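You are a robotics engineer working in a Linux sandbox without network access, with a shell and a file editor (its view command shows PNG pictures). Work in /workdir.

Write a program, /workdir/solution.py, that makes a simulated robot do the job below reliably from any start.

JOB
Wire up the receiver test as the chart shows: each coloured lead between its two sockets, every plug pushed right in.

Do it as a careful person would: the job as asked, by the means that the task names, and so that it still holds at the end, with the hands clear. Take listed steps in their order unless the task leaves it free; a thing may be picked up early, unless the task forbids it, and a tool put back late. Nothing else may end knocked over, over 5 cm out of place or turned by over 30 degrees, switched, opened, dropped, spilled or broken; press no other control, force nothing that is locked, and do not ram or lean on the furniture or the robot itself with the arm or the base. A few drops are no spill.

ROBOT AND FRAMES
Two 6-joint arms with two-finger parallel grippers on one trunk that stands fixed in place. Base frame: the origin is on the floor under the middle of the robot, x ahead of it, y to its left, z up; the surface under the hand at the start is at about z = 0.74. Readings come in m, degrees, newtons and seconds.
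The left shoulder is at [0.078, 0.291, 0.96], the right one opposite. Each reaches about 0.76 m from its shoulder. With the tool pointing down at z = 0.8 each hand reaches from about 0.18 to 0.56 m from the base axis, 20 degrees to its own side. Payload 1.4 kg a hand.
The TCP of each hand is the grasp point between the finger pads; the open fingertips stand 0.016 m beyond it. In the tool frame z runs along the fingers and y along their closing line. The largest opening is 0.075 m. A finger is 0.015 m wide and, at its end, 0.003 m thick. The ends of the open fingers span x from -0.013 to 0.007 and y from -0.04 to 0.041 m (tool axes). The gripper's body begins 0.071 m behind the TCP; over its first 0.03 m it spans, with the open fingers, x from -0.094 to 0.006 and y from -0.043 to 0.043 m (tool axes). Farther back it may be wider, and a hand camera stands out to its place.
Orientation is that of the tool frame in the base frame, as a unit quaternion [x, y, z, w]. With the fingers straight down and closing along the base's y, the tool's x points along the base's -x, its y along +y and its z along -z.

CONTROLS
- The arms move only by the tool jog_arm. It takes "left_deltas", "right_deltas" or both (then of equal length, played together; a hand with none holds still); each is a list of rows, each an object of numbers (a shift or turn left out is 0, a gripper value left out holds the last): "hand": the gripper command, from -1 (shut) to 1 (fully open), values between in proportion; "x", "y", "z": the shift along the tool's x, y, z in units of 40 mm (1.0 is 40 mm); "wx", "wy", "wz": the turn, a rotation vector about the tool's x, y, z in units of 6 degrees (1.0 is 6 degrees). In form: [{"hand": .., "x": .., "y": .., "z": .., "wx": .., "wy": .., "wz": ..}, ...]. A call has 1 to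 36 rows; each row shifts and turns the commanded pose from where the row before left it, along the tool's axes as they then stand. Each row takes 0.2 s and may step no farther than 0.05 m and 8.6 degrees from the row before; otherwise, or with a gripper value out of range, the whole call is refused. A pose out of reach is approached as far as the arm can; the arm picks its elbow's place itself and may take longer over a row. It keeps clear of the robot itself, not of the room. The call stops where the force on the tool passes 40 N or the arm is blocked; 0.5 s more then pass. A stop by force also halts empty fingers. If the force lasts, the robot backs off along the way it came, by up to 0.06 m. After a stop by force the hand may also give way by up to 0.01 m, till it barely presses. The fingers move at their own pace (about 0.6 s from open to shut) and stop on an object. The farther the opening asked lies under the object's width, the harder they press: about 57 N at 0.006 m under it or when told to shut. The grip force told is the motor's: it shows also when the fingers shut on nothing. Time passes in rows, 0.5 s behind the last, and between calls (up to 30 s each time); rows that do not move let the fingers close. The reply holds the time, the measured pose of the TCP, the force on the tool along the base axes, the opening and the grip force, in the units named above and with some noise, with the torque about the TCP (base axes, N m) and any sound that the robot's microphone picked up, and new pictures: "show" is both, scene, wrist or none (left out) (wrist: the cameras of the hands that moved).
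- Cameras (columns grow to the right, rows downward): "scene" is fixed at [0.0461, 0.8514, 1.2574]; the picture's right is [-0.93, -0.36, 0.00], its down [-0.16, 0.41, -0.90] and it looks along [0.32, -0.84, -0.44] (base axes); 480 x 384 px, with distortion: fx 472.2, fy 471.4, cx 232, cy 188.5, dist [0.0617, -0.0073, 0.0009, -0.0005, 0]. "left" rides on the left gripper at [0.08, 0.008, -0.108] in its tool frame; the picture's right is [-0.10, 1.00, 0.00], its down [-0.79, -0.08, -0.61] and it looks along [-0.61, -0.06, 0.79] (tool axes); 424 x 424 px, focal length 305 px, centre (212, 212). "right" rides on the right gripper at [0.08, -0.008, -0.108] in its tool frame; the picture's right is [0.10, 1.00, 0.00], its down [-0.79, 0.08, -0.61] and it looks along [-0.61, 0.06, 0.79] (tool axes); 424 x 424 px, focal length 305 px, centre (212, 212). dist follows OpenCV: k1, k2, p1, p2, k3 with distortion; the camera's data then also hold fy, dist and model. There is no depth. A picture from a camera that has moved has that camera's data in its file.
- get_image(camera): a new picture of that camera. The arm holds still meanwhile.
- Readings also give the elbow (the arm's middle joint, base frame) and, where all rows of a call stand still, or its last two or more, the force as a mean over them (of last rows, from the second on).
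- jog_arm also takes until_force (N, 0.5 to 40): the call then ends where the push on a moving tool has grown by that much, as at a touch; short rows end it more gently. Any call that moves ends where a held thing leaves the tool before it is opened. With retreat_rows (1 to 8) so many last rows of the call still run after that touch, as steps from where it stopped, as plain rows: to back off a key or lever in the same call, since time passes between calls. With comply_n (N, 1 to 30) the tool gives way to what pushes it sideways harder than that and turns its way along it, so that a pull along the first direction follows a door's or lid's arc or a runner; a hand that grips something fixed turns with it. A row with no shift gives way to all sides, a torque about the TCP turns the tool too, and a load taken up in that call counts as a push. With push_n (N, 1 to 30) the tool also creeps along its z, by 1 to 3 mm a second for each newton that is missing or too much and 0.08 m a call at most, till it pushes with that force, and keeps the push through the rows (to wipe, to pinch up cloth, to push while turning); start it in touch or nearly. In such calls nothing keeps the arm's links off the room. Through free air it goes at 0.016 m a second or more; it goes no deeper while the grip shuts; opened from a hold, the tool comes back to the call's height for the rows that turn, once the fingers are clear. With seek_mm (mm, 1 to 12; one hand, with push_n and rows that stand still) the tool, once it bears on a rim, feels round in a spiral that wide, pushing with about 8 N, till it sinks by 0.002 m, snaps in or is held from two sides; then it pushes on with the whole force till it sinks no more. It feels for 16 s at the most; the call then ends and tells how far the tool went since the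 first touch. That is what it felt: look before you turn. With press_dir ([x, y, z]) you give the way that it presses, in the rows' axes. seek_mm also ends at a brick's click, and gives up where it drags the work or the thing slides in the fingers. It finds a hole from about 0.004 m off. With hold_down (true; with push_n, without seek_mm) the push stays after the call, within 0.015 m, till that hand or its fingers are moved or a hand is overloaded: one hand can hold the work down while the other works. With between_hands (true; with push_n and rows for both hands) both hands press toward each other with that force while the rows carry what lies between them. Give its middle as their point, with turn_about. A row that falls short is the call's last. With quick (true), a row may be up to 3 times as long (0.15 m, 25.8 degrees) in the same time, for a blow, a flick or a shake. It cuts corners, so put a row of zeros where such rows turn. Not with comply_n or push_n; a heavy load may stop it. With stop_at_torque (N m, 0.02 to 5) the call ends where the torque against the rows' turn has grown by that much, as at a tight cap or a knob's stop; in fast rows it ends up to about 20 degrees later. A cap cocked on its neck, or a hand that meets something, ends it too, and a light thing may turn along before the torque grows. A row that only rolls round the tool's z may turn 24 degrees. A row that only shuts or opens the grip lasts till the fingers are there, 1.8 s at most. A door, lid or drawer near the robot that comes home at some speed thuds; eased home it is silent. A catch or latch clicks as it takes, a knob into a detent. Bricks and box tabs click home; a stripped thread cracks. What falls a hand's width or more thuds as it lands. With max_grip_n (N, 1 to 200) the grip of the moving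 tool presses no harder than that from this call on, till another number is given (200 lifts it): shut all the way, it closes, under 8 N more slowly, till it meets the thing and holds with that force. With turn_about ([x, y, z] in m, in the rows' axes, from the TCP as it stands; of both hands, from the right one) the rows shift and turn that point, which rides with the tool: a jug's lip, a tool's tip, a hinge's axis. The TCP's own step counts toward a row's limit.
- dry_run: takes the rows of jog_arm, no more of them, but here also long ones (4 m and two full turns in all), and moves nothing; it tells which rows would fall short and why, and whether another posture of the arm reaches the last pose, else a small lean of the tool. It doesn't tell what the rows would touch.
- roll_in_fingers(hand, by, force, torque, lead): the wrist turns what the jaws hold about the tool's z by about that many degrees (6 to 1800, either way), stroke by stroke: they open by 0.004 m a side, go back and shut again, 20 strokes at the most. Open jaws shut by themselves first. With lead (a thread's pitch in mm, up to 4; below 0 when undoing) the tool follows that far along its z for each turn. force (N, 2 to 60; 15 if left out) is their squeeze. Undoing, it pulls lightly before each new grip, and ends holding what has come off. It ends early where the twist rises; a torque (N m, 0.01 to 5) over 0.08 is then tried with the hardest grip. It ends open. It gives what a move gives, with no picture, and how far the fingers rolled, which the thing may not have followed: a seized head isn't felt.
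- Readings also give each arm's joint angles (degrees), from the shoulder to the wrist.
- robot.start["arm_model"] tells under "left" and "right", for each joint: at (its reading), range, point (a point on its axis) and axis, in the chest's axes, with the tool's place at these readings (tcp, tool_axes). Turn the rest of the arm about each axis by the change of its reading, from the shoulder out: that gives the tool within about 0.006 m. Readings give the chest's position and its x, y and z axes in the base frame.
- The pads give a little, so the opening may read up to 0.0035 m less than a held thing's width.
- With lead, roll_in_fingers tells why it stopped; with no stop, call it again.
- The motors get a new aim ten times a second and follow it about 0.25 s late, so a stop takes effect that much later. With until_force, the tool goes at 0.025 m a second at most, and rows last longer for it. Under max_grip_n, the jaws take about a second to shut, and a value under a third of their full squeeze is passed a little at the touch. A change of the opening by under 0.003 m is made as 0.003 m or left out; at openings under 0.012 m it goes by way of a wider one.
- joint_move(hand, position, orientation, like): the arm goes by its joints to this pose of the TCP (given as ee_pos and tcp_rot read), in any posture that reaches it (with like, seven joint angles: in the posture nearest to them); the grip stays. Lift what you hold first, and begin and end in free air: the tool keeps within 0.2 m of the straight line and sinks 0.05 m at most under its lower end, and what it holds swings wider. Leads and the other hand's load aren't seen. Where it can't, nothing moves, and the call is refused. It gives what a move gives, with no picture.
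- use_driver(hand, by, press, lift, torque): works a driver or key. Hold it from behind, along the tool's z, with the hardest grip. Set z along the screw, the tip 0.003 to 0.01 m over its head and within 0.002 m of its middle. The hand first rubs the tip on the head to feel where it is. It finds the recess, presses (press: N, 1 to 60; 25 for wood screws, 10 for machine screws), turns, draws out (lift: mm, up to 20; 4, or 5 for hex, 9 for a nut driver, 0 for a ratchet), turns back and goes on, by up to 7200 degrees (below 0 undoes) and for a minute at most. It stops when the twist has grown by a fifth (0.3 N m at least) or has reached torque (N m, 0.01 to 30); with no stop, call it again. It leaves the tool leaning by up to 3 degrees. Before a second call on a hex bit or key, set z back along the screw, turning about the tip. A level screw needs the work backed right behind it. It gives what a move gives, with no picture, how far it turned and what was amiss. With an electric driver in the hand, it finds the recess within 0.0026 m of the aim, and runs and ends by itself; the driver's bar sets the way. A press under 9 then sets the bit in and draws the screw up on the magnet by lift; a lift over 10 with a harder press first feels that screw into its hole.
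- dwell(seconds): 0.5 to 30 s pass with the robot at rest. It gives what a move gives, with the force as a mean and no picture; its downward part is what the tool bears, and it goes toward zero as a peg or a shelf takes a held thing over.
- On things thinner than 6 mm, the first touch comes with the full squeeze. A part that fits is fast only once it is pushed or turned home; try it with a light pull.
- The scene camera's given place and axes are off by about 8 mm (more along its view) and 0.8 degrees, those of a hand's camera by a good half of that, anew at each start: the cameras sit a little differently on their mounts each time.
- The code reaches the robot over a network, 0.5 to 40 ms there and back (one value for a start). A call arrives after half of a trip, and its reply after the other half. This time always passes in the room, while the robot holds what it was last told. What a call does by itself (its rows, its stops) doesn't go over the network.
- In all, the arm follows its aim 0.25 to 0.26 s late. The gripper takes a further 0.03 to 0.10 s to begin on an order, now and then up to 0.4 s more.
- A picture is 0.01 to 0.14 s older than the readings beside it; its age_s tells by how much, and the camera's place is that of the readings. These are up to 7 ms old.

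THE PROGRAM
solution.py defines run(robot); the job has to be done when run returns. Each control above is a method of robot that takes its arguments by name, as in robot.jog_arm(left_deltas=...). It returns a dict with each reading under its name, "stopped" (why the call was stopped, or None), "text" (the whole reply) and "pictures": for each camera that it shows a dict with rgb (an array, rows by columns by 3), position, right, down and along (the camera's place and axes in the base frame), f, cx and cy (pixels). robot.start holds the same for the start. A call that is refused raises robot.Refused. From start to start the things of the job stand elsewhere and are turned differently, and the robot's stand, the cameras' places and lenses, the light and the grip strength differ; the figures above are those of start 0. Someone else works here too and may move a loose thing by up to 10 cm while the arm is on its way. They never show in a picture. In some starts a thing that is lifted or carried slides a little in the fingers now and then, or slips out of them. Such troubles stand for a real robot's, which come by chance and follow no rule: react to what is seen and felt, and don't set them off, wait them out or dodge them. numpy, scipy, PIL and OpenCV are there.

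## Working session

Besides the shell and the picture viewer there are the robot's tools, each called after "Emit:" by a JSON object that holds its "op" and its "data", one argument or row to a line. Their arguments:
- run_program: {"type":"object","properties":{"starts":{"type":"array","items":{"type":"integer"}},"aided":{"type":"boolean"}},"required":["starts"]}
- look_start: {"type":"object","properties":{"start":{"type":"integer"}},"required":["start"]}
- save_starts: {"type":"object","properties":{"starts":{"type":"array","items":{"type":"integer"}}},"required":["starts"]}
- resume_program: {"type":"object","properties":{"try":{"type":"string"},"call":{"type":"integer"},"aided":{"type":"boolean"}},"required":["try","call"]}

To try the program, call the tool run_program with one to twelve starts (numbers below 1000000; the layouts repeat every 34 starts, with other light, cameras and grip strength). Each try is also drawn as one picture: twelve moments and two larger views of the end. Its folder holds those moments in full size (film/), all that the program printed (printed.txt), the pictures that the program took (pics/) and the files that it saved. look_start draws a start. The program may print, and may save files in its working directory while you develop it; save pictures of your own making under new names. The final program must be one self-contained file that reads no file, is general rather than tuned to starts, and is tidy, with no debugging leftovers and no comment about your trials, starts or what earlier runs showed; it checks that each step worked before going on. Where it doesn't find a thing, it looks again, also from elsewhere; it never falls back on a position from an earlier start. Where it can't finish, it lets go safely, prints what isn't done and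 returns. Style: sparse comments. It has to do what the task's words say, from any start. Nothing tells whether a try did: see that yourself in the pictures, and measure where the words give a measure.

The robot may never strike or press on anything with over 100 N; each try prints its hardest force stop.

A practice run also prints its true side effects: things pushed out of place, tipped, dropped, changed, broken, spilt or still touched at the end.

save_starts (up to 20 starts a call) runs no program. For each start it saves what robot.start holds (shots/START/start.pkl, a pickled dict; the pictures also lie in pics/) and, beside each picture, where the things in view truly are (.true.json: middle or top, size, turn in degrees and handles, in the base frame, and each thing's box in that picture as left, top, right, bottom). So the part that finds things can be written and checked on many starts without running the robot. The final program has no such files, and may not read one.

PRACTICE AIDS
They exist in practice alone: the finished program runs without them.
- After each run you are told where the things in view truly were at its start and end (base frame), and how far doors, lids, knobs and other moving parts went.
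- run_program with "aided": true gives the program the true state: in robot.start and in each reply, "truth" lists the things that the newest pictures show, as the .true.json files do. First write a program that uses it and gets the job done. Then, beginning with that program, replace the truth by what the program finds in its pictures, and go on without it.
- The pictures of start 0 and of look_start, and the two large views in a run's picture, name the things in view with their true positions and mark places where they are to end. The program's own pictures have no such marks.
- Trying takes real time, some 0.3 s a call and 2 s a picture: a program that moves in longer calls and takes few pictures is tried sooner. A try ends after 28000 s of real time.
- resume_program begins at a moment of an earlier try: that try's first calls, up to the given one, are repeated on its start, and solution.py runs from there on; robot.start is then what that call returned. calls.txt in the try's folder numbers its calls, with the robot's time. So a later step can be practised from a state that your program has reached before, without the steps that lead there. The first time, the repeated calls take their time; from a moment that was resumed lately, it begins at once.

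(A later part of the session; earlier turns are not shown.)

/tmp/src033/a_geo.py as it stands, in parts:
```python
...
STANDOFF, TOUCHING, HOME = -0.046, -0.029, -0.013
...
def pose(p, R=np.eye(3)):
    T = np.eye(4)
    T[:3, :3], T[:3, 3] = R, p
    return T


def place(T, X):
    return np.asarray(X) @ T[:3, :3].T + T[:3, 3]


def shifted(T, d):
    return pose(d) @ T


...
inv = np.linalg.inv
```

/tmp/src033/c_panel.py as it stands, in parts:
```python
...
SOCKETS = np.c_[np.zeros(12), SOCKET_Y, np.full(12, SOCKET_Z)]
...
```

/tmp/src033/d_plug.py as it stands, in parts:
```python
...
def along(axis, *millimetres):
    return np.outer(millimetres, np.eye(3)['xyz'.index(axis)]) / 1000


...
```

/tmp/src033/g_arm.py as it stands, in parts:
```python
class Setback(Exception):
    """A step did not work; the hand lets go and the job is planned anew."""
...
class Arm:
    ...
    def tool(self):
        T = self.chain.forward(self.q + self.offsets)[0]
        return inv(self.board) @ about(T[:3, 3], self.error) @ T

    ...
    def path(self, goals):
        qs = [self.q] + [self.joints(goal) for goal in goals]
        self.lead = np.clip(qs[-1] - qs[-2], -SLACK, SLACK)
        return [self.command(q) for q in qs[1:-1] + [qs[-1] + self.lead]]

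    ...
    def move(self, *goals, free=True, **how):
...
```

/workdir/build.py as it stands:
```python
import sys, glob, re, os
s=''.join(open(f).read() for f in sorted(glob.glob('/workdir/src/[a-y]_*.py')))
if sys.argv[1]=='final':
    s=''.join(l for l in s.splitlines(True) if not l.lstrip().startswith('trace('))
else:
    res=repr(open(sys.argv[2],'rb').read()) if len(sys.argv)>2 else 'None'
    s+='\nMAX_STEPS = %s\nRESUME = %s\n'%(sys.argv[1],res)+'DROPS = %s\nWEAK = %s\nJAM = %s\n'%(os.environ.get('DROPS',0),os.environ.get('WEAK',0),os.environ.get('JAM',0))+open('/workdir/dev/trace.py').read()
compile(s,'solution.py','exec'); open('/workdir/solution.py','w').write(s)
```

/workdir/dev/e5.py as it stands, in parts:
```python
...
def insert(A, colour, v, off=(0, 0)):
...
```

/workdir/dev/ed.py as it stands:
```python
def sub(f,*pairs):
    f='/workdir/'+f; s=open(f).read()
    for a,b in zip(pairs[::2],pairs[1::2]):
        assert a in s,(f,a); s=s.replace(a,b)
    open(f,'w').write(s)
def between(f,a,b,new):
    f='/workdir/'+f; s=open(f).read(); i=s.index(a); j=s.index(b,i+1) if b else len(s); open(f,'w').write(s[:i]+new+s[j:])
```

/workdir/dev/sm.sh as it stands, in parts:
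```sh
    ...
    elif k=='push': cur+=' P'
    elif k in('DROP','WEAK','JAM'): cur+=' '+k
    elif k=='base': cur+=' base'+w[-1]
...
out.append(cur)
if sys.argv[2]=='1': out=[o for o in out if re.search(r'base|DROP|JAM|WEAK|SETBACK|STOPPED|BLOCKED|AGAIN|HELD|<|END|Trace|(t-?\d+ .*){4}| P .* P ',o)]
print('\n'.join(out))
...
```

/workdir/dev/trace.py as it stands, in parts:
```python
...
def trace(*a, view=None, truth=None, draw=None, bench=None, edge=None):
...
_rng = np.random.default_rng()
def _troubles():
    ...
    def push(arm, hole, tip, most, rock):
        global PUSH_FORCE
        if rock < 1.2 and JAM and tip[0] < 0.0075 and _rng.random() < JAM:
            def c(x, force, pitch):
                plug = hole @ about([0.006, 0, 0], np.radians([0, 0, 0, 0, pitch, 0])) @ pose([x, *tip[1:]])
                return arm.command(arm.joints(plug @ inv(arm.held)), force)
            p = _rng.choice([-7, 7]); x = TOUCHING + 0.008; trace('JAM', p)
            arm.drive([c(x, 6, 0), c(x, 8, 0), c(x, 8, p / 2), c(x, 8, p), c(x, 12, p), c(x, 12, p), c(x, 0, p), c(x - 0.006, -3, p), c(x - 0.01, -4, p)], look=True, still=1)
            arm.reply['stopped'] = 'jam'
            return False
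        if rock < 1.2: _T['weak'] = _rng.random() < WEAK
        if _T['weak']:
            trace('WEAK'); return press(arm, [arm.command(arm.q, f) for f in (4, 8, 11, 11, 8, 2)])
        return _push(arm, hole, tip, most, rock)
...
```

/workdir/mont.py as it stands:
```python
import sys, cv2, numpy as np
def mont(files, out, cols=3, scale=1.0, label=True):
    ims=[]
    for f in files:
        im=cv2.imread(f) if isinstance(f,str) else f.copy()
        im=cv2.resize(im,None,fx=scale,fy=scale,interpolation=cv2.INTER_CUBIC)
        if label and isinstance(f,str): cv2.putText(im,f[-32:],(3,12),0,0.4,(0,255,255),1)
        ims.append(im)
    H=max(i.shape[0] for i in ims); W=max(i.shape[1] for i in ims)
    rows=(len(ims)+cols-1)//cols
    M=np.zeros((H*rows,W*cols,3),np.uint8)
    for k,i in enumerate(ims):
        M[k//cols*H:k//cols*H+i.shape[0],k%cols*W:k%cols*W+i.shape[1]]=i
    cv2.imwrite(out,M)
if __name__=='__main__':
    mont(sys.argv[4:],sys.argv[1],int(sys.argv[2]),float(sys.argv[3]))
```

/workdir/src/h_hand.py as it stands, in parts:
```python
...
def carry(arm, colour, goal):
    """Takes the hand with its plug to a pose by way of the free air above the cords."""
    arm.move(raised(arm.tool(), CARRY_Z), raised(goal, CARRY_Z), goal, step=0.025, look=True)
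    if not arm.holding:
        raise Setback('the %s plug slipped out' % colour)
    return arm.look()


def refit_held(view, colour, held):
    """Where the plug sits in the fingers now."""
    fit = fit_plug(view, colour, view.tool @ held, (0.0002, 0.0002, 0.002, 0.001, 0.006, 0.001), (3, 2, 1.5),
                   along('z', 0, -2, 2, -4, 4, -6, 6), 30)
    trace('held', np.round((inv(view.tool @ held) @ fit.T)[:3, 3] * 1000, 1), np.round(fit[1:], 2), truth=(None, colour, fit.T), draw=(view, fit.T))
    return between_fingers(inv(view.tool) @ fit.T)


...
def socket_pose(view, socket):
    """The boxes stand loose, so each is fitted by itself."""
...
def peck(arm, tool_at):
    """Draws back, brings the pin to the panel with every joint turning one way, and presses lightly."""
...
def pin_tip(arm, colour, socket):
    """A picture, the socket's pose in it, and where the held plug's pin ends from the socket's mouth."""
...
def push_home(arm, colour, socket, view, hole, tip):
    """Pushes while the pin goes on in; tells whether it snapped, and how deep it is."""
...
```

View /workdir/v/a.png

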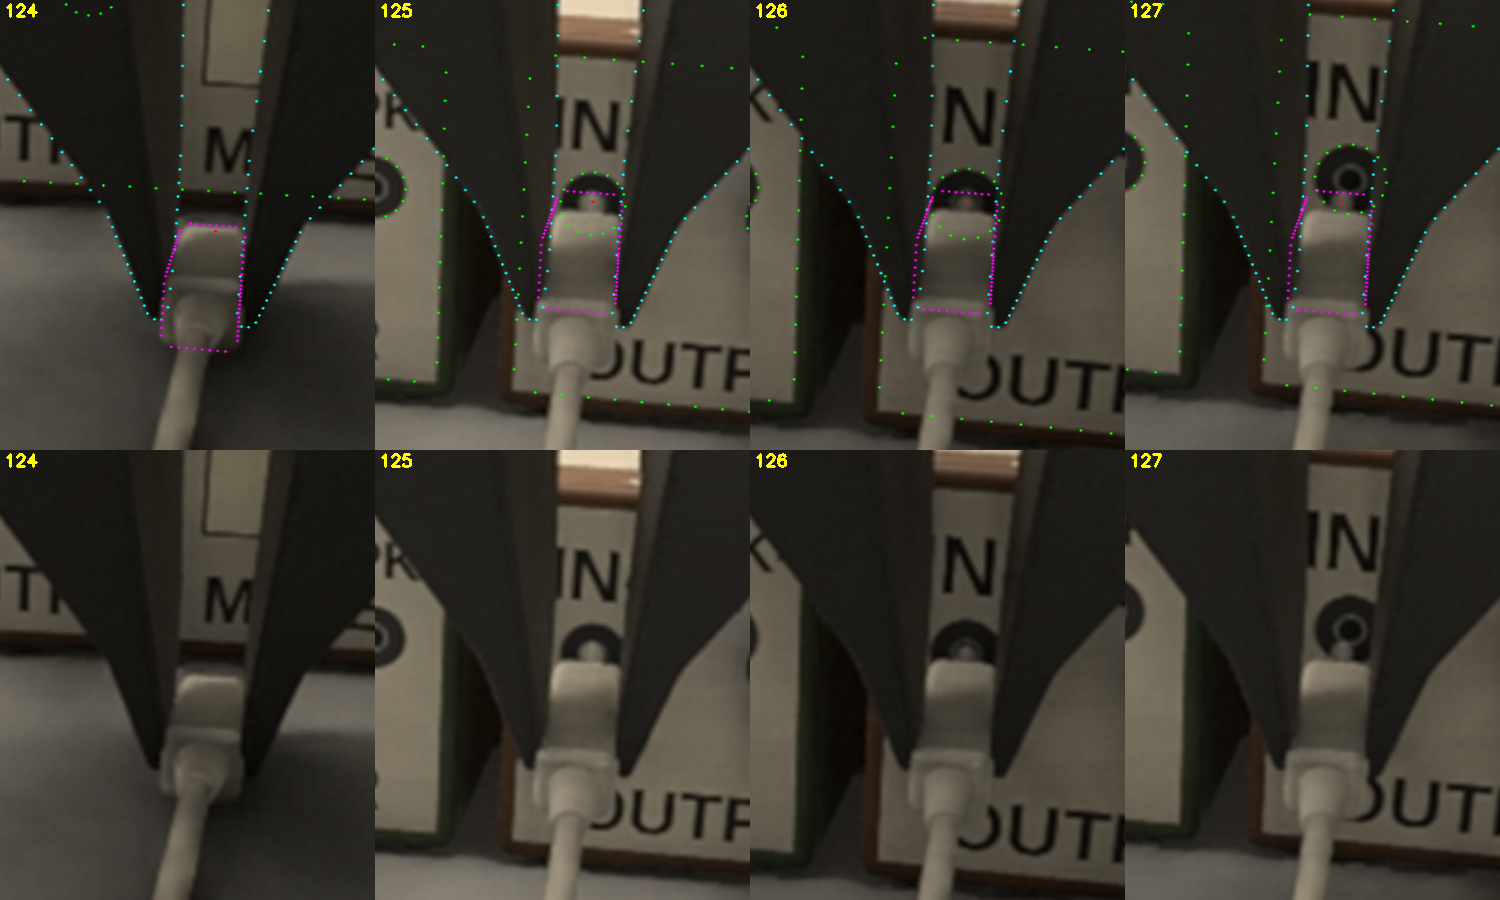

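```bash
cd /workdir; cat > /tmp/e4.py <<'E'
import sys; sys.path.insert(0,'/workdir/dev')
from ed import *
between('src/h_hand.py','def seat(',None,'''def comes_free(arm, colour, socket, depth):
    """Draws the plug back and tells whether it left the socket; a pin that is caught brings the box along."""
    arm.move(shifted(arm.tool(), [-0.012, 0, 0]), step=0.01, free=False, look=True)
    trace('FREE?')
    return pin_tip(arm, colour, socket)[2][0] < depth - 0.005


def seat(arm, colour, socket):
    """Pecks until the pin is in, then pushes; after each miss the picture and the places tried guide the next peck."""
    view = carry(arm, colour, pose(SOCKETS[socket] + [STANDOFF, 0, 0]) @ inv(arm.held))
    hole, arm.held = socket_pose(view, socket), refit_held(view, colour, arm.held)
    steps = np.arange(-24, 25) * 0.00025
    grid = np.stack(np.meshgrid(steps, steps), -1)
    belief, target = (1 + ((grid / [0.001, 0.0016]) ** 2).sum(-1)) ** -2.5, np.zeros(2)
    tip, shallowest = np.zeros(3), 0.004

    def tool_at(x):
        return hole @ pose([x, *(target - arm.drift)]) @ inv(arm.held)

    for attempt in range(10):
        if peck(arm, tool_at):
            return True
        if arm.reply['stopped']:
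            break
        view, hole, tip = pin_tip(arm, colour, socket)
        if tip[0] > 0.002 and np.linalg.norm(tip[1:]) < 0.006:
            error = arm.board, arm.offsets, arm.error
            snapped, depth = push_home(arm, colour, socket, view, hole, tip)
            if depth > 0.006 or not comes_free(arm, colour, socket, depth):
                return snapped
            (arm.board, arm.offsets, arm.error), shallowest = error, 0.004
        # The shallowest touch was on the panel, which tells how far along the line of sight the pin really ends.
        sight, shallowest = place(hole, tip) - view.T[:3, 3], np.clip(tip[0], -0.003, shallowest)
        slide = -0.7 * shallowest * sight / sight[0]
        arm.held = shifted(arm.held, slide @ view.tool[:3, :3] * [1, 0, 1])
        tip, shallowest = tip + slide, shallowest + slide[0]
        arm.drift = arm.drift + max(1 / (attempt + 1.2), 0.5) * (tip[1:] - target)
        if np.linalg.norm(arm.drift) > 0.014:
            break
        belief = belief * (1 - 0.9 * np.exp(-(np.linalg.norm(grid - tip[1:], axis=-1) / 0.0013) ** 4))
        target = grid.reshape(-1, 2)[cv2.GaussianBlur(belief, (0, 0), 3).argmax()]
    arm.drift = np.zeros(2)
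    if not comes_free(arm, colour, socket, tip[0]):
        return False
    arm.move(shifted(arm.tool(), [-0.01, 0, 0]), step=0.01)
    raise Setback('the %s plug found no hole' % colour)
''')
E
python3 /tmp/e4.py; sed -i "s/'WEAK','JAM')/'WEAK','JAM','FREE?')/; s/base|DROP|JAM/base|DROP|FREE|JAM/" dev/sm.sh
python3 - <<'E'
import glob,re,numpy as np
# first-peck readings against the true depth in aided logs
R=[]
for f in glob.glob('/workdir/runs/03[0124]*/log.txt')+glob.glob('/workdir/runs/02[68]*/log.txt'):
    first=False
    for l in open(f):
        w=l.split()
        if len(w)>2 and w[2]=='held': first=True
        elif len(w)>2 and w[2]=='tip' and first:
            first=False; m=re.findall(r'\[([^\]]*)\]',l)
            if len(m)==4: R.append([float(m[0].split()[0]),float(m[3].split()[0])])
R=np.array(R)
for a in range(-5,10):
    s=R[(R[:,0]>=a)&(R[:,0]<a+1)]
    if len(s): print(a,len(s),np.round(np.percentile(s.sum(1),[5,25,50,75,95]),1))
E
```

```text
-4 4 [-0.3  0.4  0.6  0.8  1.1]
-3 40 [-1.5 -1.3 -0.8 -0.   0.8]
-2 74 [-2.  -1.2 -0.9 -0.1  0.8]
-1 16 [-2.4 -1.8 -1.4  0.7  1.9]
0 1 [0.9 0.9 0.9 0.9 0.9]
1 5 [1.4 2.8 2.8 4.1 5.3]
2 19 [4.1 4.8 5.4 6.1 7.7]
3 42 [3.9 4.7 5.1 6.  6.9]
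4 41 [4.2 5.  5.7 6.4 7.3]
5 14 [3.7 4.2 5.  6.4 7.7]
6 10 [5.1 7.5 8.  8.3 9. ]
7 12 [7.4 8.1 8.6 9.2 9.9]
8 17 [ 8.6  9.1  9.8 10.3 12.3]
9 5 [ 8.9  9.4  9.6 10.5 12.3]
```

```bash
cd /workdir; sed -i 's/if tip\[0\] > 0.002 and np.linalg.norm(tip\[1:\]) < 0.006/if tip[0] > 0.0015 and np.linalg.norm(tip[1:]) < 0.006/' src/h_hand.py; python3 - <<'E'
import sys; sys.path.insert(0,'/workdir/dev')
from ed import *
sub('dev/trace.py',"x = TOUCHING + 0.008; trace('JAM', p)","x = TOUCHING + _rng.uniform(0.003, 0.008); trace('JAM', p)")
E
JAM=0.5 DROPS=0.04 python3 build.py 100
```

```text
(no output)
```

Emit:
{"op": "run_program", "data": {
  "starts": [332,331,324,314],
  "aided": true
}}

```text
start 332: the program ran to its end; ended at 1851 s after 2314 calls; force stops 0; side effects: none; picture: runs/037_start332/film.png
truly, at the start (base frame, m): red test lead middle [0.343, 0.302, 0.753]; red banana plug middle [0.43, 0.33, 0.756], turned -91.0 degrees; red banana plug middle [0.43, 0.272, 0.756], turned -91.0 degrees; black test lead middle [0.34, 0.082, 0.753]; black banana plug middle [0.428, 0.11, 0.756], turned -91.0 degrees; black banana plug middle [0.427, 0.052, 0.756], turned -91.0 degrees; yellow test lead middle [0.341, 0.192, 0.753]; yellow banana plug middle [0.429, 0.22, 0.756], turned -91.0 degrees; yellow banana plug middle [0.429, 0.162, 0.756], turned -91.0 degrees; green test lead middle [0.338, -0.138, 0.753]; green banana plug middle [0.425, -0.11, 0.756], turned -91.0 degrees; green banana plug middle [0.425, -0.168, 0.756], turned -91.0 degrees; blue test lead middle [0.339, -0.028, 0.753]; blue banana plug middle [0.427, 0.0, 0.756], turned -91.0 degrees; blue banana plug middle [0.426, -0.058, 0.756], turned -91.0 degrees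; white test lead middle [0.336, -0.248, 0.753]
truly, at the end (base frame, m): red test lead middle [0.398, 0.275, 0.782]; red banana plug middle [0.452, 0.232, 0.807], turned -143.0 degrees; red banana plug middle [0.485, 0.256, 0.802], turned -91.0 degrees; black test lead middle [0.398, 0.195, 0.792]; black banana plug middle [0.484, 0.216, 0.802], turned -91.0 degrees; black banana plug middle [0.484, 0.173, 0.802], turned -91.0 degrees; yellow test lead middle [0.408, 0.045, 0.788]; yellow banana plug middle [0.481, 0.002, 0.802], turned -91.0 degrees; yellow banana plug middle [0.483, 0.092, 0.802], turned -90.0 degrees; green test lead middle [0.407, 0.011, 0.792]; green banana plug middle [0.481, -0.038, 0.802], turned -91.0 degrees; green banana plug middle [0.482, 0.053, 0.802], turned -90.0 degrees; blue test lead middle [0.398, -0.141, 0.79]; blue banana plug middle [0.48, -0.079, 0.802], turned -90.0 degrees; blue banana plug middle [0.479, -0.205, 0.802], turned -91.0 degrees; white test lead middle [0.399, -0.136, 0.794]
Planning anew: the black plug slipped out.
Planning anew: the yellow plug slipped out.
Planning anew: the yellow plug slipped out.
Planning anew: the yellow plug is not where it was.
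Planning anew: the yellow plug is not where it was.
Planning anew: the yellow plug is not where it was.
Planning anew: the yellow plug is not where it was.
Planning anew: the fingers did not close well on the yellow plug.
Planning anew: the red plug slipped out.
Planning anew: no arm reaches the red plug.
Planning anew: no arm reaches the red plug.
Planning anew: no arm reaches the red plug.
Planning anew: no arm reaches the black plug.
Planning anew: the fingers do not get down beside the black plug.
Planning anew: no arm reaches the red plug.
Planning anew: no arm reaches the red plug.
Planning anew: no arm reaches the black plug.
Planning anew: no arm reaches the black plug.
Planning anew: no arm reaches the red plug.
Planning anew: no arm reaches the red plug.
Planning anew: no arm reaches the red plug.
Planning anew: no arm reaches the black plug.
Planning anew: no arm reaches the black plug.
Planning anew: no arm reaches the red plug.
Planning anew: no arm reaches the black plug.
Planning anew: no arm reaches the black plug.
Planning anew: no arm reaches the red plug.
Planning anew: no arm reaches the red plug.
Planning anew: no arm reaches the red plug.
Planning anew: no arm reaches the red plug.
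Planning anew: no arm reaches the red plug.
Planning anew: no arm reaches the red plug.
Planning anew: no arm reaches the red plug.
Planning anew: no arm reaches the red plug.
Planning anew: no arm reaches the red plug.
Planning anew: no arm reaches the black plug.
Planning anew: no arm reaches the black plug.
Planning anew: no arm reaches the black plug.
Planning anew: no arm reaches the black plug.
Planning anew: no arm reaches the red plug.
Planning anew: the black plug is not where it was.
Planning anew: no arm reaches the red plug.
Planning anew: no arm reaches the red plug.
Planning anew: no arm reaches the black plug.
Planning anew: no arm reaches the red plug.
Not done: socket 3 from the left has no plug.
Not done: socket 4 from the left has no plug.
10 of 12 plugs are pushed home.

start 331: the program ran to its end; ended at 2090 s after 3338 calls; force stops 0; side effects: none; picture: runs/037_start331/film.png
truly, at the start (base frame, m): red test lead middle [0.383, 0.151, 0.753]; red banana plug middle [0.471, 0.18, 0.756], turned -90.0 degrees; red banana plug middle [0.47, 0.122, 0.756], turned -90.0 degrees; black test lead middle [0.382, -0.069, 0.753]; black banana plug middle [0.47, -0.04, 0.756], turned -90.0 degrees; black banana plug middle [0.469, -0.098, 0.756], turned -90.0 degrees; yellow test lead middle [0.383, 0.041, 0.753]; yellow banana plug middle [0.47, 0.07, 0.756], turned -90.0 degrees; yellow banana plug middle [0.47, 0.012, 0.756], turned -90.0 degrees; green test lead middle [0.381, -0.289, 0.753]; green banana plug middle [0.469, -0.26, 0.756], turned -90.0 degrees; green banana plug middle [0.468, -0.318, 0.756], turned -90.0 degrees; blue test lead middle [0.382, -0.179, 0.753]; blue banana plug middle [0.469, -0.15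, 0.756], turned -90.0 degrees; blue banana plug middle [0.469, -0.208, 0.756], turned -90.0 degrees; white test lead middle [0.381, -0.399, 0.753]
truly, at the end (base frame, m): red test lead middle [0.435, 0.119, 0.77]; red banana plug middle [0.497, 0.081, 0.758], turned -99.0 degrees; red banana plug middle [0.522, 0.107, 0.802], turned -90.0 degrees; black test lead middle [0.435, 0.043, 0.791]; black banana plug middle [0.522, 0.067, 0.802], turned -90.0 degrees; black banana plug middle [0.521, 0.019, 0.802], turned -90.0 degrees; yellow test lead middle [0.447, -0.108, 0.788]; yellow banana plug middle [0.521, -0.149, 0.802], turned -90.0 degrees; yellow banana plug middle [0.521, -0.061, 0.802], turned -90.0 degrees; green test lead middle [0.437, -0.196, 0.79]; green banana plug middle [0.521, -0.189, 0.802], turned -90.0 degrees; green banana plug middle [0.476, -0.128, 0.806], turned -26.0 degrees; blue test lead middle [0.438, -0.293, 0.79]; blue banana plug middle [0.521, -0.229, 0.802], turned -90.0 degrees; blue banana plug middle [0.518, -0.357, 0.802], turned -90.0 degrees; white test lead middle [0.417, -0.342, 0.774]
 arm reaches the green plug.
Planning anew: no arm reaches the green plug.
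Planning anew: no arm reaches the green plug.
Planning anew: no arm reaches the green plug.
Planning anew: no arm reaches the green plug.
Planning anew: no arm reaches the green plug.
Planning anew: no arm reaches the green plug.
Planning anew: the blue plug slipped out.
Planning anew: the green plug is not where it was.
Planning anew: no arm reaches the green plug.
Planning anew: no arm reaches the green plug.
Planning anew: no arm reaches the green plug.
Planning anew: no arm reaches the green plug.
Planning anew: no arm reaches the green plug.
Planning anew: no arm reaches the green plug.
Planning anew: no arm reaches the green plug.
Planning anew: no arm reaches the green plug.
Planning anew: no arm reaches the green plug.
Planning anew: no arm reaches the green plug.
Planning anew: no arm reaches the green plug.
Planning anew: the fingers did not close well on the blue plug.
Planning anew: no arm reaches the green plug.
Planning anew: no arm reaches the green plug.
Planning anew: no arm reaches the green plug.
Planning anew: no arm reaches the green plug.
Planning anew: no arm reaches the green plug.
Planning anew: no arm reaches the green plug.
Planning anew: no arm reaches the green plug.
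Planning anew: no arm reaches the green plug.
Planning anew: no arm reaches the green plug.
Planning anew: no arm reaches the green plug.
Planning anew: no arm reaches the green plug.
Planning anew: no arm reaches the green plug.
Planning anew: the hand is held up by something.
Planning anew: the hand is held up by something.
Planning anew: the hand is held up by something.
Planning anew: the hand is held up by something.
Planning anew: the hand is held up by something.
Planning anew: the hand is held up by something.
Planning anew: the hand is held up by something.
Planning anew: the red plug is not where it was.
Planning anew: the hand is held up by something.
Planning anew: the hand is held up by something.
Planning anew: no arm reaches the red plug.
Planning anew: no arm reaches the green plug.
Planning anew: no arm reaches the green plug.
Planning anew: no arm reaches the green plug.
Planning anew: no arm reaches the green plug.
Planning anew: no arm reaches the green plug.
Planning anew: no arm reaches the green plug.
Not done: socket 4 from the left has no plug.
Not done: socket 6 from the left has no plug.
Not done: socket 10 from the left has no plug.
9 of 12 plugs are pushed home.

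start 324: the program ran to its end; ended at 1419 s after 1376 calls; force stops 0; side effects: none; picture: runs/037_start324/film.png
truly, at the start (base frame, m): red test lead middle [0.271, 0.362, 0.753]; red banana plug middle [0.36, 0.386, 0.756], turned -93.0 degrees; red banana plug middle [0.356, 0.328, 0.756], turned -93.0 degrees; black test lead middle [0.258, 0.142, 0.753]; black banana plug middle [0.347, 0.166, 0.756], turned -93.0 degrees; black banana plug middle [0.344, 0.108, 0.756], turned -93.0 degrees; yellow test lead middle [0.264, 0.252, 0.753]; yellow banana plug middle [0.353, 0.276, 0.756], turned -93.0 degrees; yellow banana plug middle [0.35, 0.218, 0.756], turned -93.0 degrees; green test lead middle [0.246, -0.078, 0.753]; green banana plug middle [0.335, -0.053, 0.756], turned -93.0 degrees; green banana plug middle [0.332, -0.111, 0.756], turned -93.0 degrees; blue test lead middle [0.252, 0.032, 0.753]; blue banana plug middle [0.341, 0.056, 0.756], turned -93.0 degrees; blue banana plug middle [0.338, -0.002, 0.756], turned -93.0 degrees; white test lead middle [0.24, -0.187, 0.753]
truly, at the end (base frame, m): red test lead middle [0.328, 0.248, 0.802]; red banana plug middle [0.392, 0.182, 0.807], turned 179.0 degrees; red banana plug middle [0.412, 0.308, 0.802], turned -93.0 degrees; black test lead middle [0.328, 0.254, 0.776]; black banana plug middle [0.409, 0.268, 0.802], turned -93.0 degrees; black banana plug middle [0.405, 0.221, 0.802], turned -93.0 degrees; yellow test lead middle [0.325, 0.099, 0.788]; yellow banana plug middle [0.397, 0.055, 0.802], turned -94.0 degrees; yellow banana plug middle [0.401, 0.141, 0.802], turned -93.0 degrees; green test lead middle [0.322, 0.066, 0.792]; green banana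 plug middle [0.394, 0.015, 0.802], turned -94.0 degrees; green banana plug middle [0.399, 0.101, 0.802], turned -93.0 degrees; blue test lead middle [0.307, -0.082, 0.787]; blue banana plug middle [0.392, -0.025, 0.802], turned -93.0 degrees; blue banana plug middle [0.385, -0.15, 0.802], turned -94.0 degrees; white test lead middle [0.304, -0.085, 0.79]
Planning anew: the green plug slipped out.
Planning anew: the red plug is not where it was.
Planning anew: the red plug is not where it was.
Planning anew: the red plug is not where it was.
Planning anew: the red plug is not where it was.
Planning anew: the red plug is not where it was.
Planning anew: the red plug is not where it was.
Planning anew: the white plug slipped out.
Planning anew: no arm reaches the red plug.
Planning anew: no arm reaches the red plug.
Planning anew: the fingers did not close well on the white plug.
Planning anew: the fingers did not close well on the white plug.
Planning anew: the fingers did not close well on the white plug.
Planning anew: the fingers did not close well on the white plug.
Planning anew: the fingers did not close well on the white plug.
Planning anew: the fingers did not close well on the white plug.
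Planning anew: no arm reaches the red plug.
Planning anew: no arm reaches the red plug.
Planning anew: the fingers did not close well on the red plug.
Planning anew: no arm reaches the red plug.
Planning anew: no arm reaches the red plug.
Planning anew: no arm reaches the red plug.
Planning anew: no arm reaches the white plug.
Planning anew: no arm reaches the white plug.
Planning anew: no arm reaches the red plug.
Planning anew: no arm reaches the red plug.
Planning anew: the red plug found no hole.
Planning anew: no arm reaches the red plug.
Planning anew: no arm reaches the red plug.
Planning anew: no arm reaches the red plug.
Planning anew: no arm reaches the red plug.
Planning anew: no arm reaches the red plug.
Planning anew: no arm reaches the red plug.
Planning anew: no arm reaches the red plug.
Not done: socket 4 from the left has a plug that may not be right in.
Not done: socket 11 from the left has a plug that may not be right in.
10 of 12 plugs are pushed home.

start 314: the program ran to its end; ended at 588 s after 385 calls; force stops 0; side effects: none; picture: runs/037_start314/film.png
truly, at the start (base frame, m): red test lead middle [0.344, 0.35, 0.753]; red banana plug middle [0.431, 0.381, 0.756], turned -89.0 degrees; red banana plug middle [0.432, 0.323, 0.756], turned -89.0 degrees; black test lead middle [0.348, 0.13, 0.753]; black banana plug middle [0.435, 0.161, 0.756], turned -89.0 degrees; black banana plug middle [0.436, 0.103, 0.756], turned -89.0 degrees; yellow test lead middle [0.346, 0.24, 0.753]; yellow banana plug middle [0.433, 0.271, 0.756], turned -89.0 degrees; yellow banana plug middle [0.434, 0.213, 0.756], turned -89.0 degrees; green test lead middle [0.351, -0.089, 0.753]; green banana plug middle [0.438, -0.059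, 0.756], turned -89.0 degrees; green banana plug middle [0.439, -0.117, 0.756], turned -89.0 degrees; blue test lead middle [0.349, 0.02, 0.753]; blue banana plug middle [0.436, 0.051, 0.756], turned -89.0 degrees; blue banana plug middle [0.437, -0.007, 0.756], turned -89.0 degrees; white test lead middle [0.353, -0.199, 0.753]
truly, at the end (base frame, m): red test lead middle [0.412, 0.245, 0.799]; red banana plug middle [0.486, 0.183, 0.802], turned -90.0 degrees; red banana plug middle [0.485, 0.309, 0.802], turned -89.0 degrees; black test lead middle [0.4, 0.244, 0.785]; black banana plug middle [0.485, 0.269, 0.802], turned -89.0 degrees; black banana plug middle [0.486, 0.223, 0.802], turned -89.0 degrees; yellow test lead middle [0.414, 0.094, 0.789]; yellow banana plug middle [0.489, 0.053, 0.802], turned -89.0 degrees; yellow banana plug middle [0.487, 0.143, 0.802], turned -89.0 degrees; green test lead middle [0.413, 0.06, 0.792]; green banana plug middle [0.489, 0.013, 0.802], turned -89.0 degrees; green banana plug middle [0.488, 0.103, 0.802], turned -89.0 degrees; blue test lead middle [0.409, -0.092, 0.79]; blue banana plug middle [0.49, -0.027, 0.802], turned -89.0 degrees; blue banana plug middle [0.492, -0.154, 0.802], turned -89.0 degrees; white test lead middle [0.411, -0.086, 0.794]
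12 of 12 plugs are pushed home.
```

```bash
cd /workdir; for s in 332 331 324 314; do dev/sm.sh 037_start$s | grep -E '^==|DROP|FREE|JAM.*(i-?[0-9]|SETBACK)' | grep -E '^==|DROP|FREE' | cut -c1-200; done
```

```text
== 037_start332
2@25 SHIFT black -61 29 -20 -62 88 0 L p38 g(-1,-1) DROP SETBACK the black plug slipped out s11 s12
6@92 SEAT yellow -62 135 0 4 L p38 g(-1,-1) DROP SETBACK the yellow plug slipped out s10 s11 s11 s11
7@110 SEAT yellow -46 118 12 4 L p38 g(1,0) DROP SETBACK the yellow plug slipped out s? s12
21@306 SEAT black -30 106 -18 2 L p38 g(-2,-2) t6 JAM t6 FREE? t2 i11.49 s6
24@352 SEAT blue -44 -113 6 11 R p38 g(0,-1) t4 JAM t5 FREE? t4 i6.55 s5
28@410 SEAT red -66 244 0 0 L p38 g(0,-2) t5 JAM t4 FREE? t4 i5.41 s3
30@445 SEAT red -63 303 26 3 L p38 nofix#237 nofix#238 g(0,-1) DROP SETBACK the red plug slipped out s2 s2 s2 s2
== 037_start331
9@133 SEAT green -57 -187 -40 5 R p38 g(0,-1) DROP SETBACK the green plug slipped out s? s? nofix#77 s? nofix#79 s?
50@1684 SEAT blue -42 -113 7 11 R p38 g(-1,0) DROP SETBACK the blue plug slipped out s? s? <left hand out of reach, appr> s7
== 037_start324
5@73 SEAT yellow -62 135 0 4 L p38 g(-1,-1) t5 JAM t5 FREE? t0 i8.57 s10 s11
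11@169 SEAT green -40 -138 -4 7 R p38 g(0,0) DROP SETBACK the green plug slipped out s10
19@301 SEAT blue -42 -112 8 11 R p38 g(0,0) t-2 t2 JAM t5 FREE? t4 i-0.49 s6
31@424 SEAT white -40 -258 -9 10 R p38 g(1,-1) DROP SETBACK the white plug slipped out s? s2 s2 s?
35@537 SEAT white -38 -210 -12 10 R p38 g(1,1) t-1 t0 t6 JAM t5 FREE? t4 i15.46 s1
50@857 SEAT red -62 126 -35 3 L p38 g(2,2) t0 t0 t4 P t6 P STOPPED stopped in row 12 (left hand): the arm was blocked; the commanded pose is n t5 FREE? t6 i0.68 s1
56@1026 SEAT red -48 122 -38 3 L p38 BLOCKED [12. -8.4 10.4] g(3,4) HELD[0.0, -1.6]-5.1 -2.5 5.8/78 t6 t4 P t5 FREE? t-4 t2 P t2 FREE? t-8 t1 t0 t-1 t0 t0 t0 t5 JAM t-28 FREE? t-41 FREE? t-53 SETBACK 
60@1159 SEAT red -58 127 -34 3 L p38 g(0,1) t1 t0 t-1 t1 t0 t2 JAM t-22 FREE? t-37 t-1 t1 t5 P t6 P STOPPED stopped in row 12 (left hand): the arm was blocked; the commanded pose is n t5 FREE? t6 i2.3
63@1252 SEAT red -48 115 -36 3 L p38 g(0,-1) HELD[-0.0, 0.1] 7.6 -1.5 4.1/76 t-4 t1 t2 JAM t-19 FREE? t-32 t-4 t2 P STOPPED stopped in row 12 (left hand): the arm was blocked; the commanded pose is n 
== 037_start314
7@113 SEAT green -64 -137 0 7 R p38 g(0,-1) t-2 t5 JAM t6 FREE? t2 i0. s9 s10
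12@189 SEAT black -56 96 -30 2 L p38 g(-1,0) t4 JAM t5 FREE? t5 i-1.64 s6
22@337 SEAT white -61 -298 -36 9 R p38 nofix#179 nofix#180 g(-1,-1) t3 JAM t4 FREE? t2 i3.12 s0 s0 s0
```

```bash
cd /workdir; python3 mont.py v/a.png 2 1.6 $(for s in 332 331 324; do ls runs/037_start$s/film/* | tail -1; done); ls runs/037_start332/film
```

```text
00_0s.png
01_50s.png
02_98s.png
03_158s.png
04_260s.png
05_411s.png
06_643s.png
07_796s.png
08_984s.png
09_1220s.png
10_1506s.png
11_1851s.png
```

```bash
cd /workdir; python3 - <<'E'
import glob,re
n=0;runs=0
for f in sorted(glob.glob('runs/*/log.txt')):
    L=open(f).read().split('\n'); runs+=1; drop=False
    for l in L:
        if ' gripped ' in l: n+=1; drop=False
        if ' DROP ' in l: drop=True
        if ('slipped' in l or 'leaves' in l or 'left the' in l) and not drop: print(f,l[:150])
print(runs,n)
E
grep -l slipped runs/033*/printed.txt
```

```text
runs/029_start140/log.txt   15   21.3 SETBACK the black plug slipped out
runs/029_start147/log.txt   32   42.5 STOPPED stopped in row 5 (left hand): the held thing left the tool; the commanded pose is now the measured one
runs/029_start147/log.txt   32   42.5 move left [-39.  88.  41.] off [-10.4 -31.3  46.8] stopped in row 5 (left hand): the held thing left the tool; the commanded pose is now t
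runs/029_start147/log.txt   32   42.5 SETBACK stopped in row 5 (left hand): the held thing left the tool; the commanded pose is now the measured one
100 1603
```

View /workdir/v/a.png

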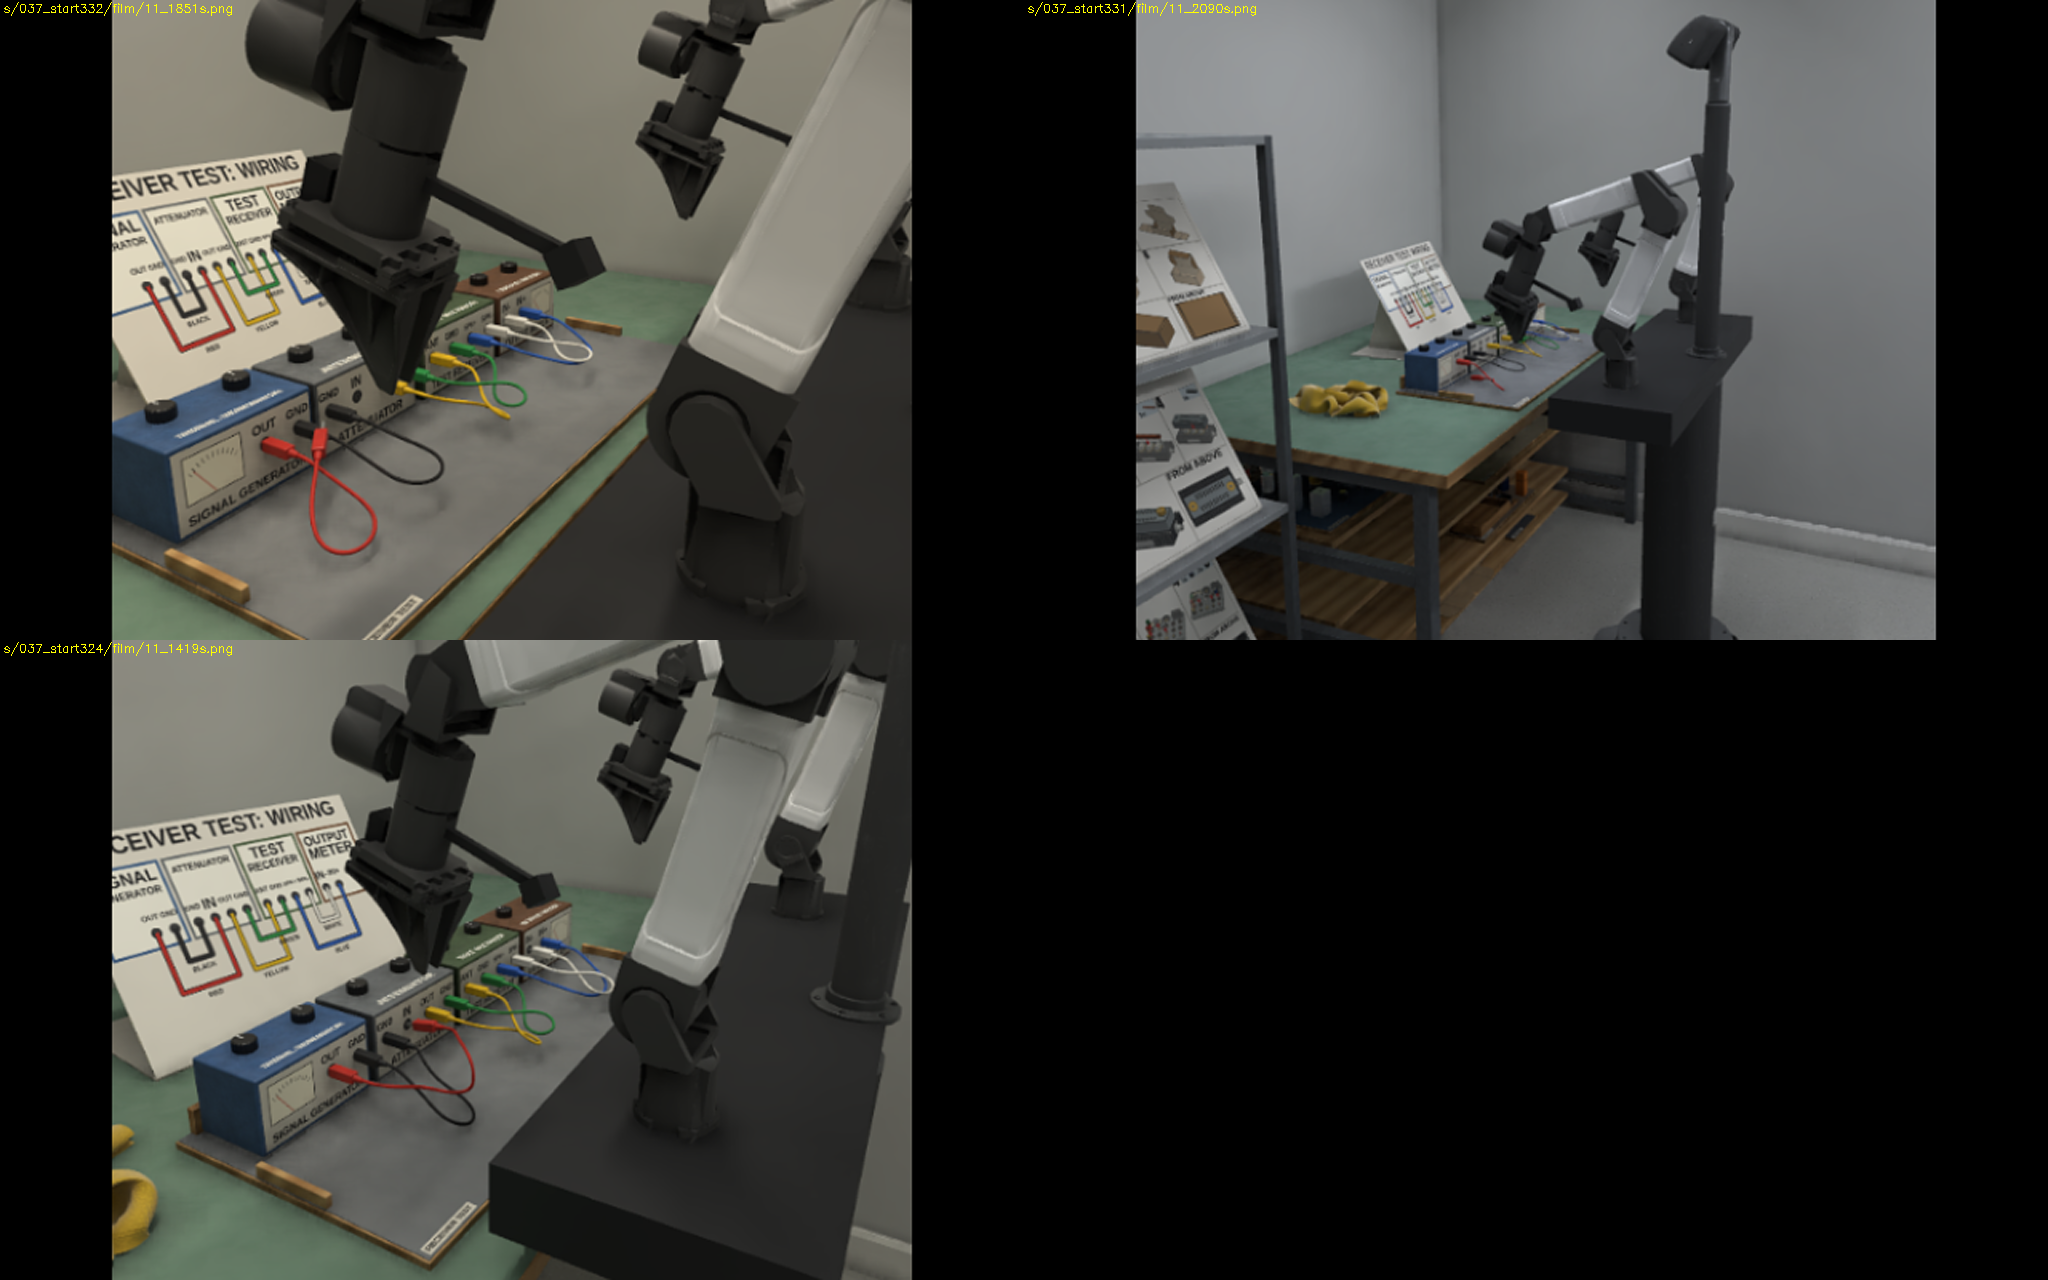

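```bash
cd /workdir; dev/sm.sh 037_start324 | sed -n '20,52p' | cut -c1-150; dev/sm.sh 037_start332 | sed -n '22,25p' | cut -c1-150;  dev/sm.sh 037_start314 | grep -A1 FREE | cut -c1-150
```

```text
18@285 SHIFT white -64 -246 -1 -39 -256 0 R p30 g(-1,-1) s6
19@301 SEAT blue -42 -112 8 11 R p38 g(0,0) t-2 t2 JAM t5 FREE? t4 i-0.49 s6
20@318 SEAT blue -47 -95 39 8 R p38 g(0,0) t-5 t-2 t4 P snap s5
21@335 SEAT blue -29 -236 -34 11 R p38 g(-1,-1) t-2 t4 JAM t6 i7.79 s4
22@350 AGAIN 11 R g(-3,0) t7 P snap s4
23@364 SEAT red -63 249 0 0 L p38 g(0,0) t-3 t5 P snap s3
24@379 SEAT red -61 305 22 3 L p38 nofix#216 nofix#217 g(-1,-1) t1 t6 JAM t6 i-0.29 s2
25@394 AGAIN 3 L SETBACK the red plug is not where it was s2
26@399 AGAIN 3 L SETBACK the red plug is not where it was s2
27@404 AGAIN 3 L SETBACK the red plug is not where it was s2
28@409 AGAIN 3 L SETBACK the red plug is not where it was s2
29@414 AGAIN 3 L SETBACK the red plug is not where it was s2
30@419 AGAIN 3 L SETBACK the red plug is not where it was s2
31@424 SEAT white -40 -258 -9 10 R p38 g(1,-1) DROP SETBACK the white plug slipped out s? s2 s2 s?
32@442 SETBACK no arm reaches the red plug s? s2 s? s?
33@479 SETBACK no arm reaches the red plug s? s? s? s?
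34@512 SEAT red -42 121 -18 3 L p38 BLOCKED [ 3.9 -1.6 3.2] g(2,2) HELD[-0.0, -6.7]-10.3 -2.5 5.5/80 t10 t8 P t13 P t13 P t13 i4.45 s2
35@537 SEAT white -38 -210 -12 10 R p38 g(1,1) t-1 t0 t6 JAM t5 FREE? t4 i15.46 s1
36@557 AGAIN 10 R g(1,-2) SETBACK the fingers did not close well on the white plug s1
37@569 AGAIN 10 R g(1,0) SETBACK the fingers did not close well on the white plug s1
38@581 AGAIN 10 R g(1,0) SETBACK the fingers did not close well on the white plug s1
39@593 AGAIN 10 R g(1,0) SETBACK the fingers did not close well on the white plug s1
40@606 AGAIN 10 R g(1,-1) SETBACK the fingers did not close well on the white plug s1
41@617 AGAIN 10 R g(1,0) SETBACK the fingers did not close well on the white plug s1
42@629 SEAT white -60 -299 -34 9 R p38 nofix#326 nofix#327 g(-1,-1) t4 P snap s0 s1
43@644 SETBACK no arm reaches the red plug s0 s? s? s?
44@679 SETBACK no arm reaches the red plug s1 s2
45@714 SEAT red -32 122 -17 3 L p38 BLOCKED [ 6.2 -4.5 6.7] g(5,3) SETBACK the fingers did not close well on the red plug s? s? s2 s2
46@736 AGAIN 1 L g(0,0) t8 P snap s? s? s2
47@753 SETBACK no arm reaches the red plug s? s? s2
48@789 SETBACK no arm reaches the red plug s? s? s2
49@823 SETBACK no arm reaches the red plug s2
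50@857 SEAT red -62 126 -35 3 L p38 g(2,2) t0 t0 t4 P t6 P STOPPED stopped in row 12 (left hand): the arm was blocked; the commanded pose is n t5 FREE
20@292 SEAT black -37 116 4 1 L p38 g(-1,0) t7 P snap s7
21@306 SEAT black -30 106 -18 2 L p38 g(-2,-2) t6 JAM t6 FREE? t2 i11.49 s6
22@321 AGAIN 2 L g(0,0) t14 P t17 P t20 P snap s6
23@336 SHIFT white -63 -246 -1 -62 -256 0 R p38 g(-1,-1) s6
7@113 SEAT green -64 -137 0 7 R p38 g(0,-1) t-2 t5 JAM t6 FREE? t2 i0. s9 s10
8@130 SEAT green -31 -62 3 7 L p38 g(1,0) t3 JAM t8 i5.13 s9
--
12@189 SEAT black -56 96 -30 2 L p38 g(-1,0) t4 JAM t5 FREE? t5 i-1.64 s6
13@204 AGAIN 2 L g(1,1) t2 JAM t5 i9.82 s6
--
22@337 SEAT white -61 -298 -36 9 R p38 nofix#179 nofix#180 g(-1,-1) t3 JAM t4 FREE? t2 i3.12 s0 s0 s0
23@354 AGAIN 9 R g(0,-2) t6 JAM t9 i6.52 s0 s0 s0
```

```bash
cd /workdir; grep -B9 -A1 'slipped' runs/029_start140/log.txt | grep -v -e lag -e dry | cut -c1-150; grep -B12 'SETBACK.*held thing' runs/029_start147/log.txt | grep -v -e lag -e dry | cut -c1-150; dev/sm.sh 029_start140 | head -4 | cut -c1-150;  dev/sm.sh 029_start147 | head -5 | cut -c1-150
```

```text
  12   17.0 look left True [ 0.6 -0.9  1.3] [-0.2 -0.  -0.1] #10
  12   17.0 plug [-63.2  84.    6.5] [-0.  -0.  -1.1] [0.63 0.92 0.3 ] [ 0.  -0.1 -0. ]
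  13   18.0 move left [-67.  84.  20.] off [-1.2  0.5 -0.6] None
  14   19.1 STOPPED stopped in row 1 (left hand): the force on the tool passed its limit at 40 N (the readings are from after the stop); the commanded
  14   19.1 look left True [ 0.4  0.5 -0.2] [ 0.1 -0.3  0.2] #11
  14   19.1 gripped 0.011 14, 14 [-1.1  0.  -0.7]
  15   21.3 move left [-44. 112.  41.] off [-0.7  0.5 -0.4] None
  15   21.3 RESYNC left [-0.1  0.1 -0.4  0.4 -0.2  0.1]
  15   21.3 SETBACK the black plug slipped out
  18   24.2 move left [-45. 112. 105.] off [1.2 0.5 0.6] None
  28   37.9 look left True [-2.7  2.7 -1.7] [ 0.3  0.6 -0.2] #19
  28   37.9 recheck [-0.9 -0.4 -0. ]
  28   37.9 plug [-60.9  29.5   6.5] [ -0.    0.  -19.1] [0.68 0.92 0.13] [ 0.  -0.4 -0.7]
  29   38.9 move left [-61.  29.  37.] off [-2.   1.7 -1.5] None
  29   38.9 look left True [ 0.5 -0.2  0.2] [-0.  -0.1  0.1] #20
  29   38.9 plug [-60.9  29.6   6.4] [ -0.    0.  -18.6] [0.63 0.9  0.29] [ 0.   0.2 -0.2]
  30   39.9 move left [-61.  30.  20.] off [ 0.2 -0.1 -0.3] None
  31   40.8 look left True [ 0.2  0.5 -0.2] [-0.  -0.1 -0. ] #21
  31   40.8 gripped 0.0108 14, 14 [1.5 0.  0.2]
  32   42.5 STOPPED stopped in row 5 (left hand): the held thing left the tool; the commanded pose is now the measured one
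  32   42.5 move left [-39.  88.  41.] off [-10.4 -31.3  46.8] stopped in row 5 (left hand): the held thing left the tool; the commanded pose is now t
  32   42.5 SETBACK stopped in row 5 (left hand): the held thing left the tool; the commanded pose is now the measured one
== 029_start140
 baseTrue baseTrue c+ c+ s12
1@6 SHIFT black -63 84 0 -40 112 0 L p30 STOPPED stopped in row 1 (left hand): the force on the tool passed its limit at 40  g(-1,-1) SETBACK the blac
2@20 SHIFT black -60 31 -21 -39 88 0 L p38 g(0,-1) s12
== 029_start147
 baseTrue baseTrue c- c+ c- c+ s12
1@7 SHIFT black -63 84 0 -40 112 0 L p30 g(0,0) s11 s12
2@23 SHIFT black -61 30 -19 -39 88 0 L p38 g(2,0) STOPPED stopped in row 5 (left hand): the held thing left the tool; the commanded p SETBACK stopped 
3@38 SHIFT black -55 30 -17 -39 88 0 L p38 g(0,-2) s12
```

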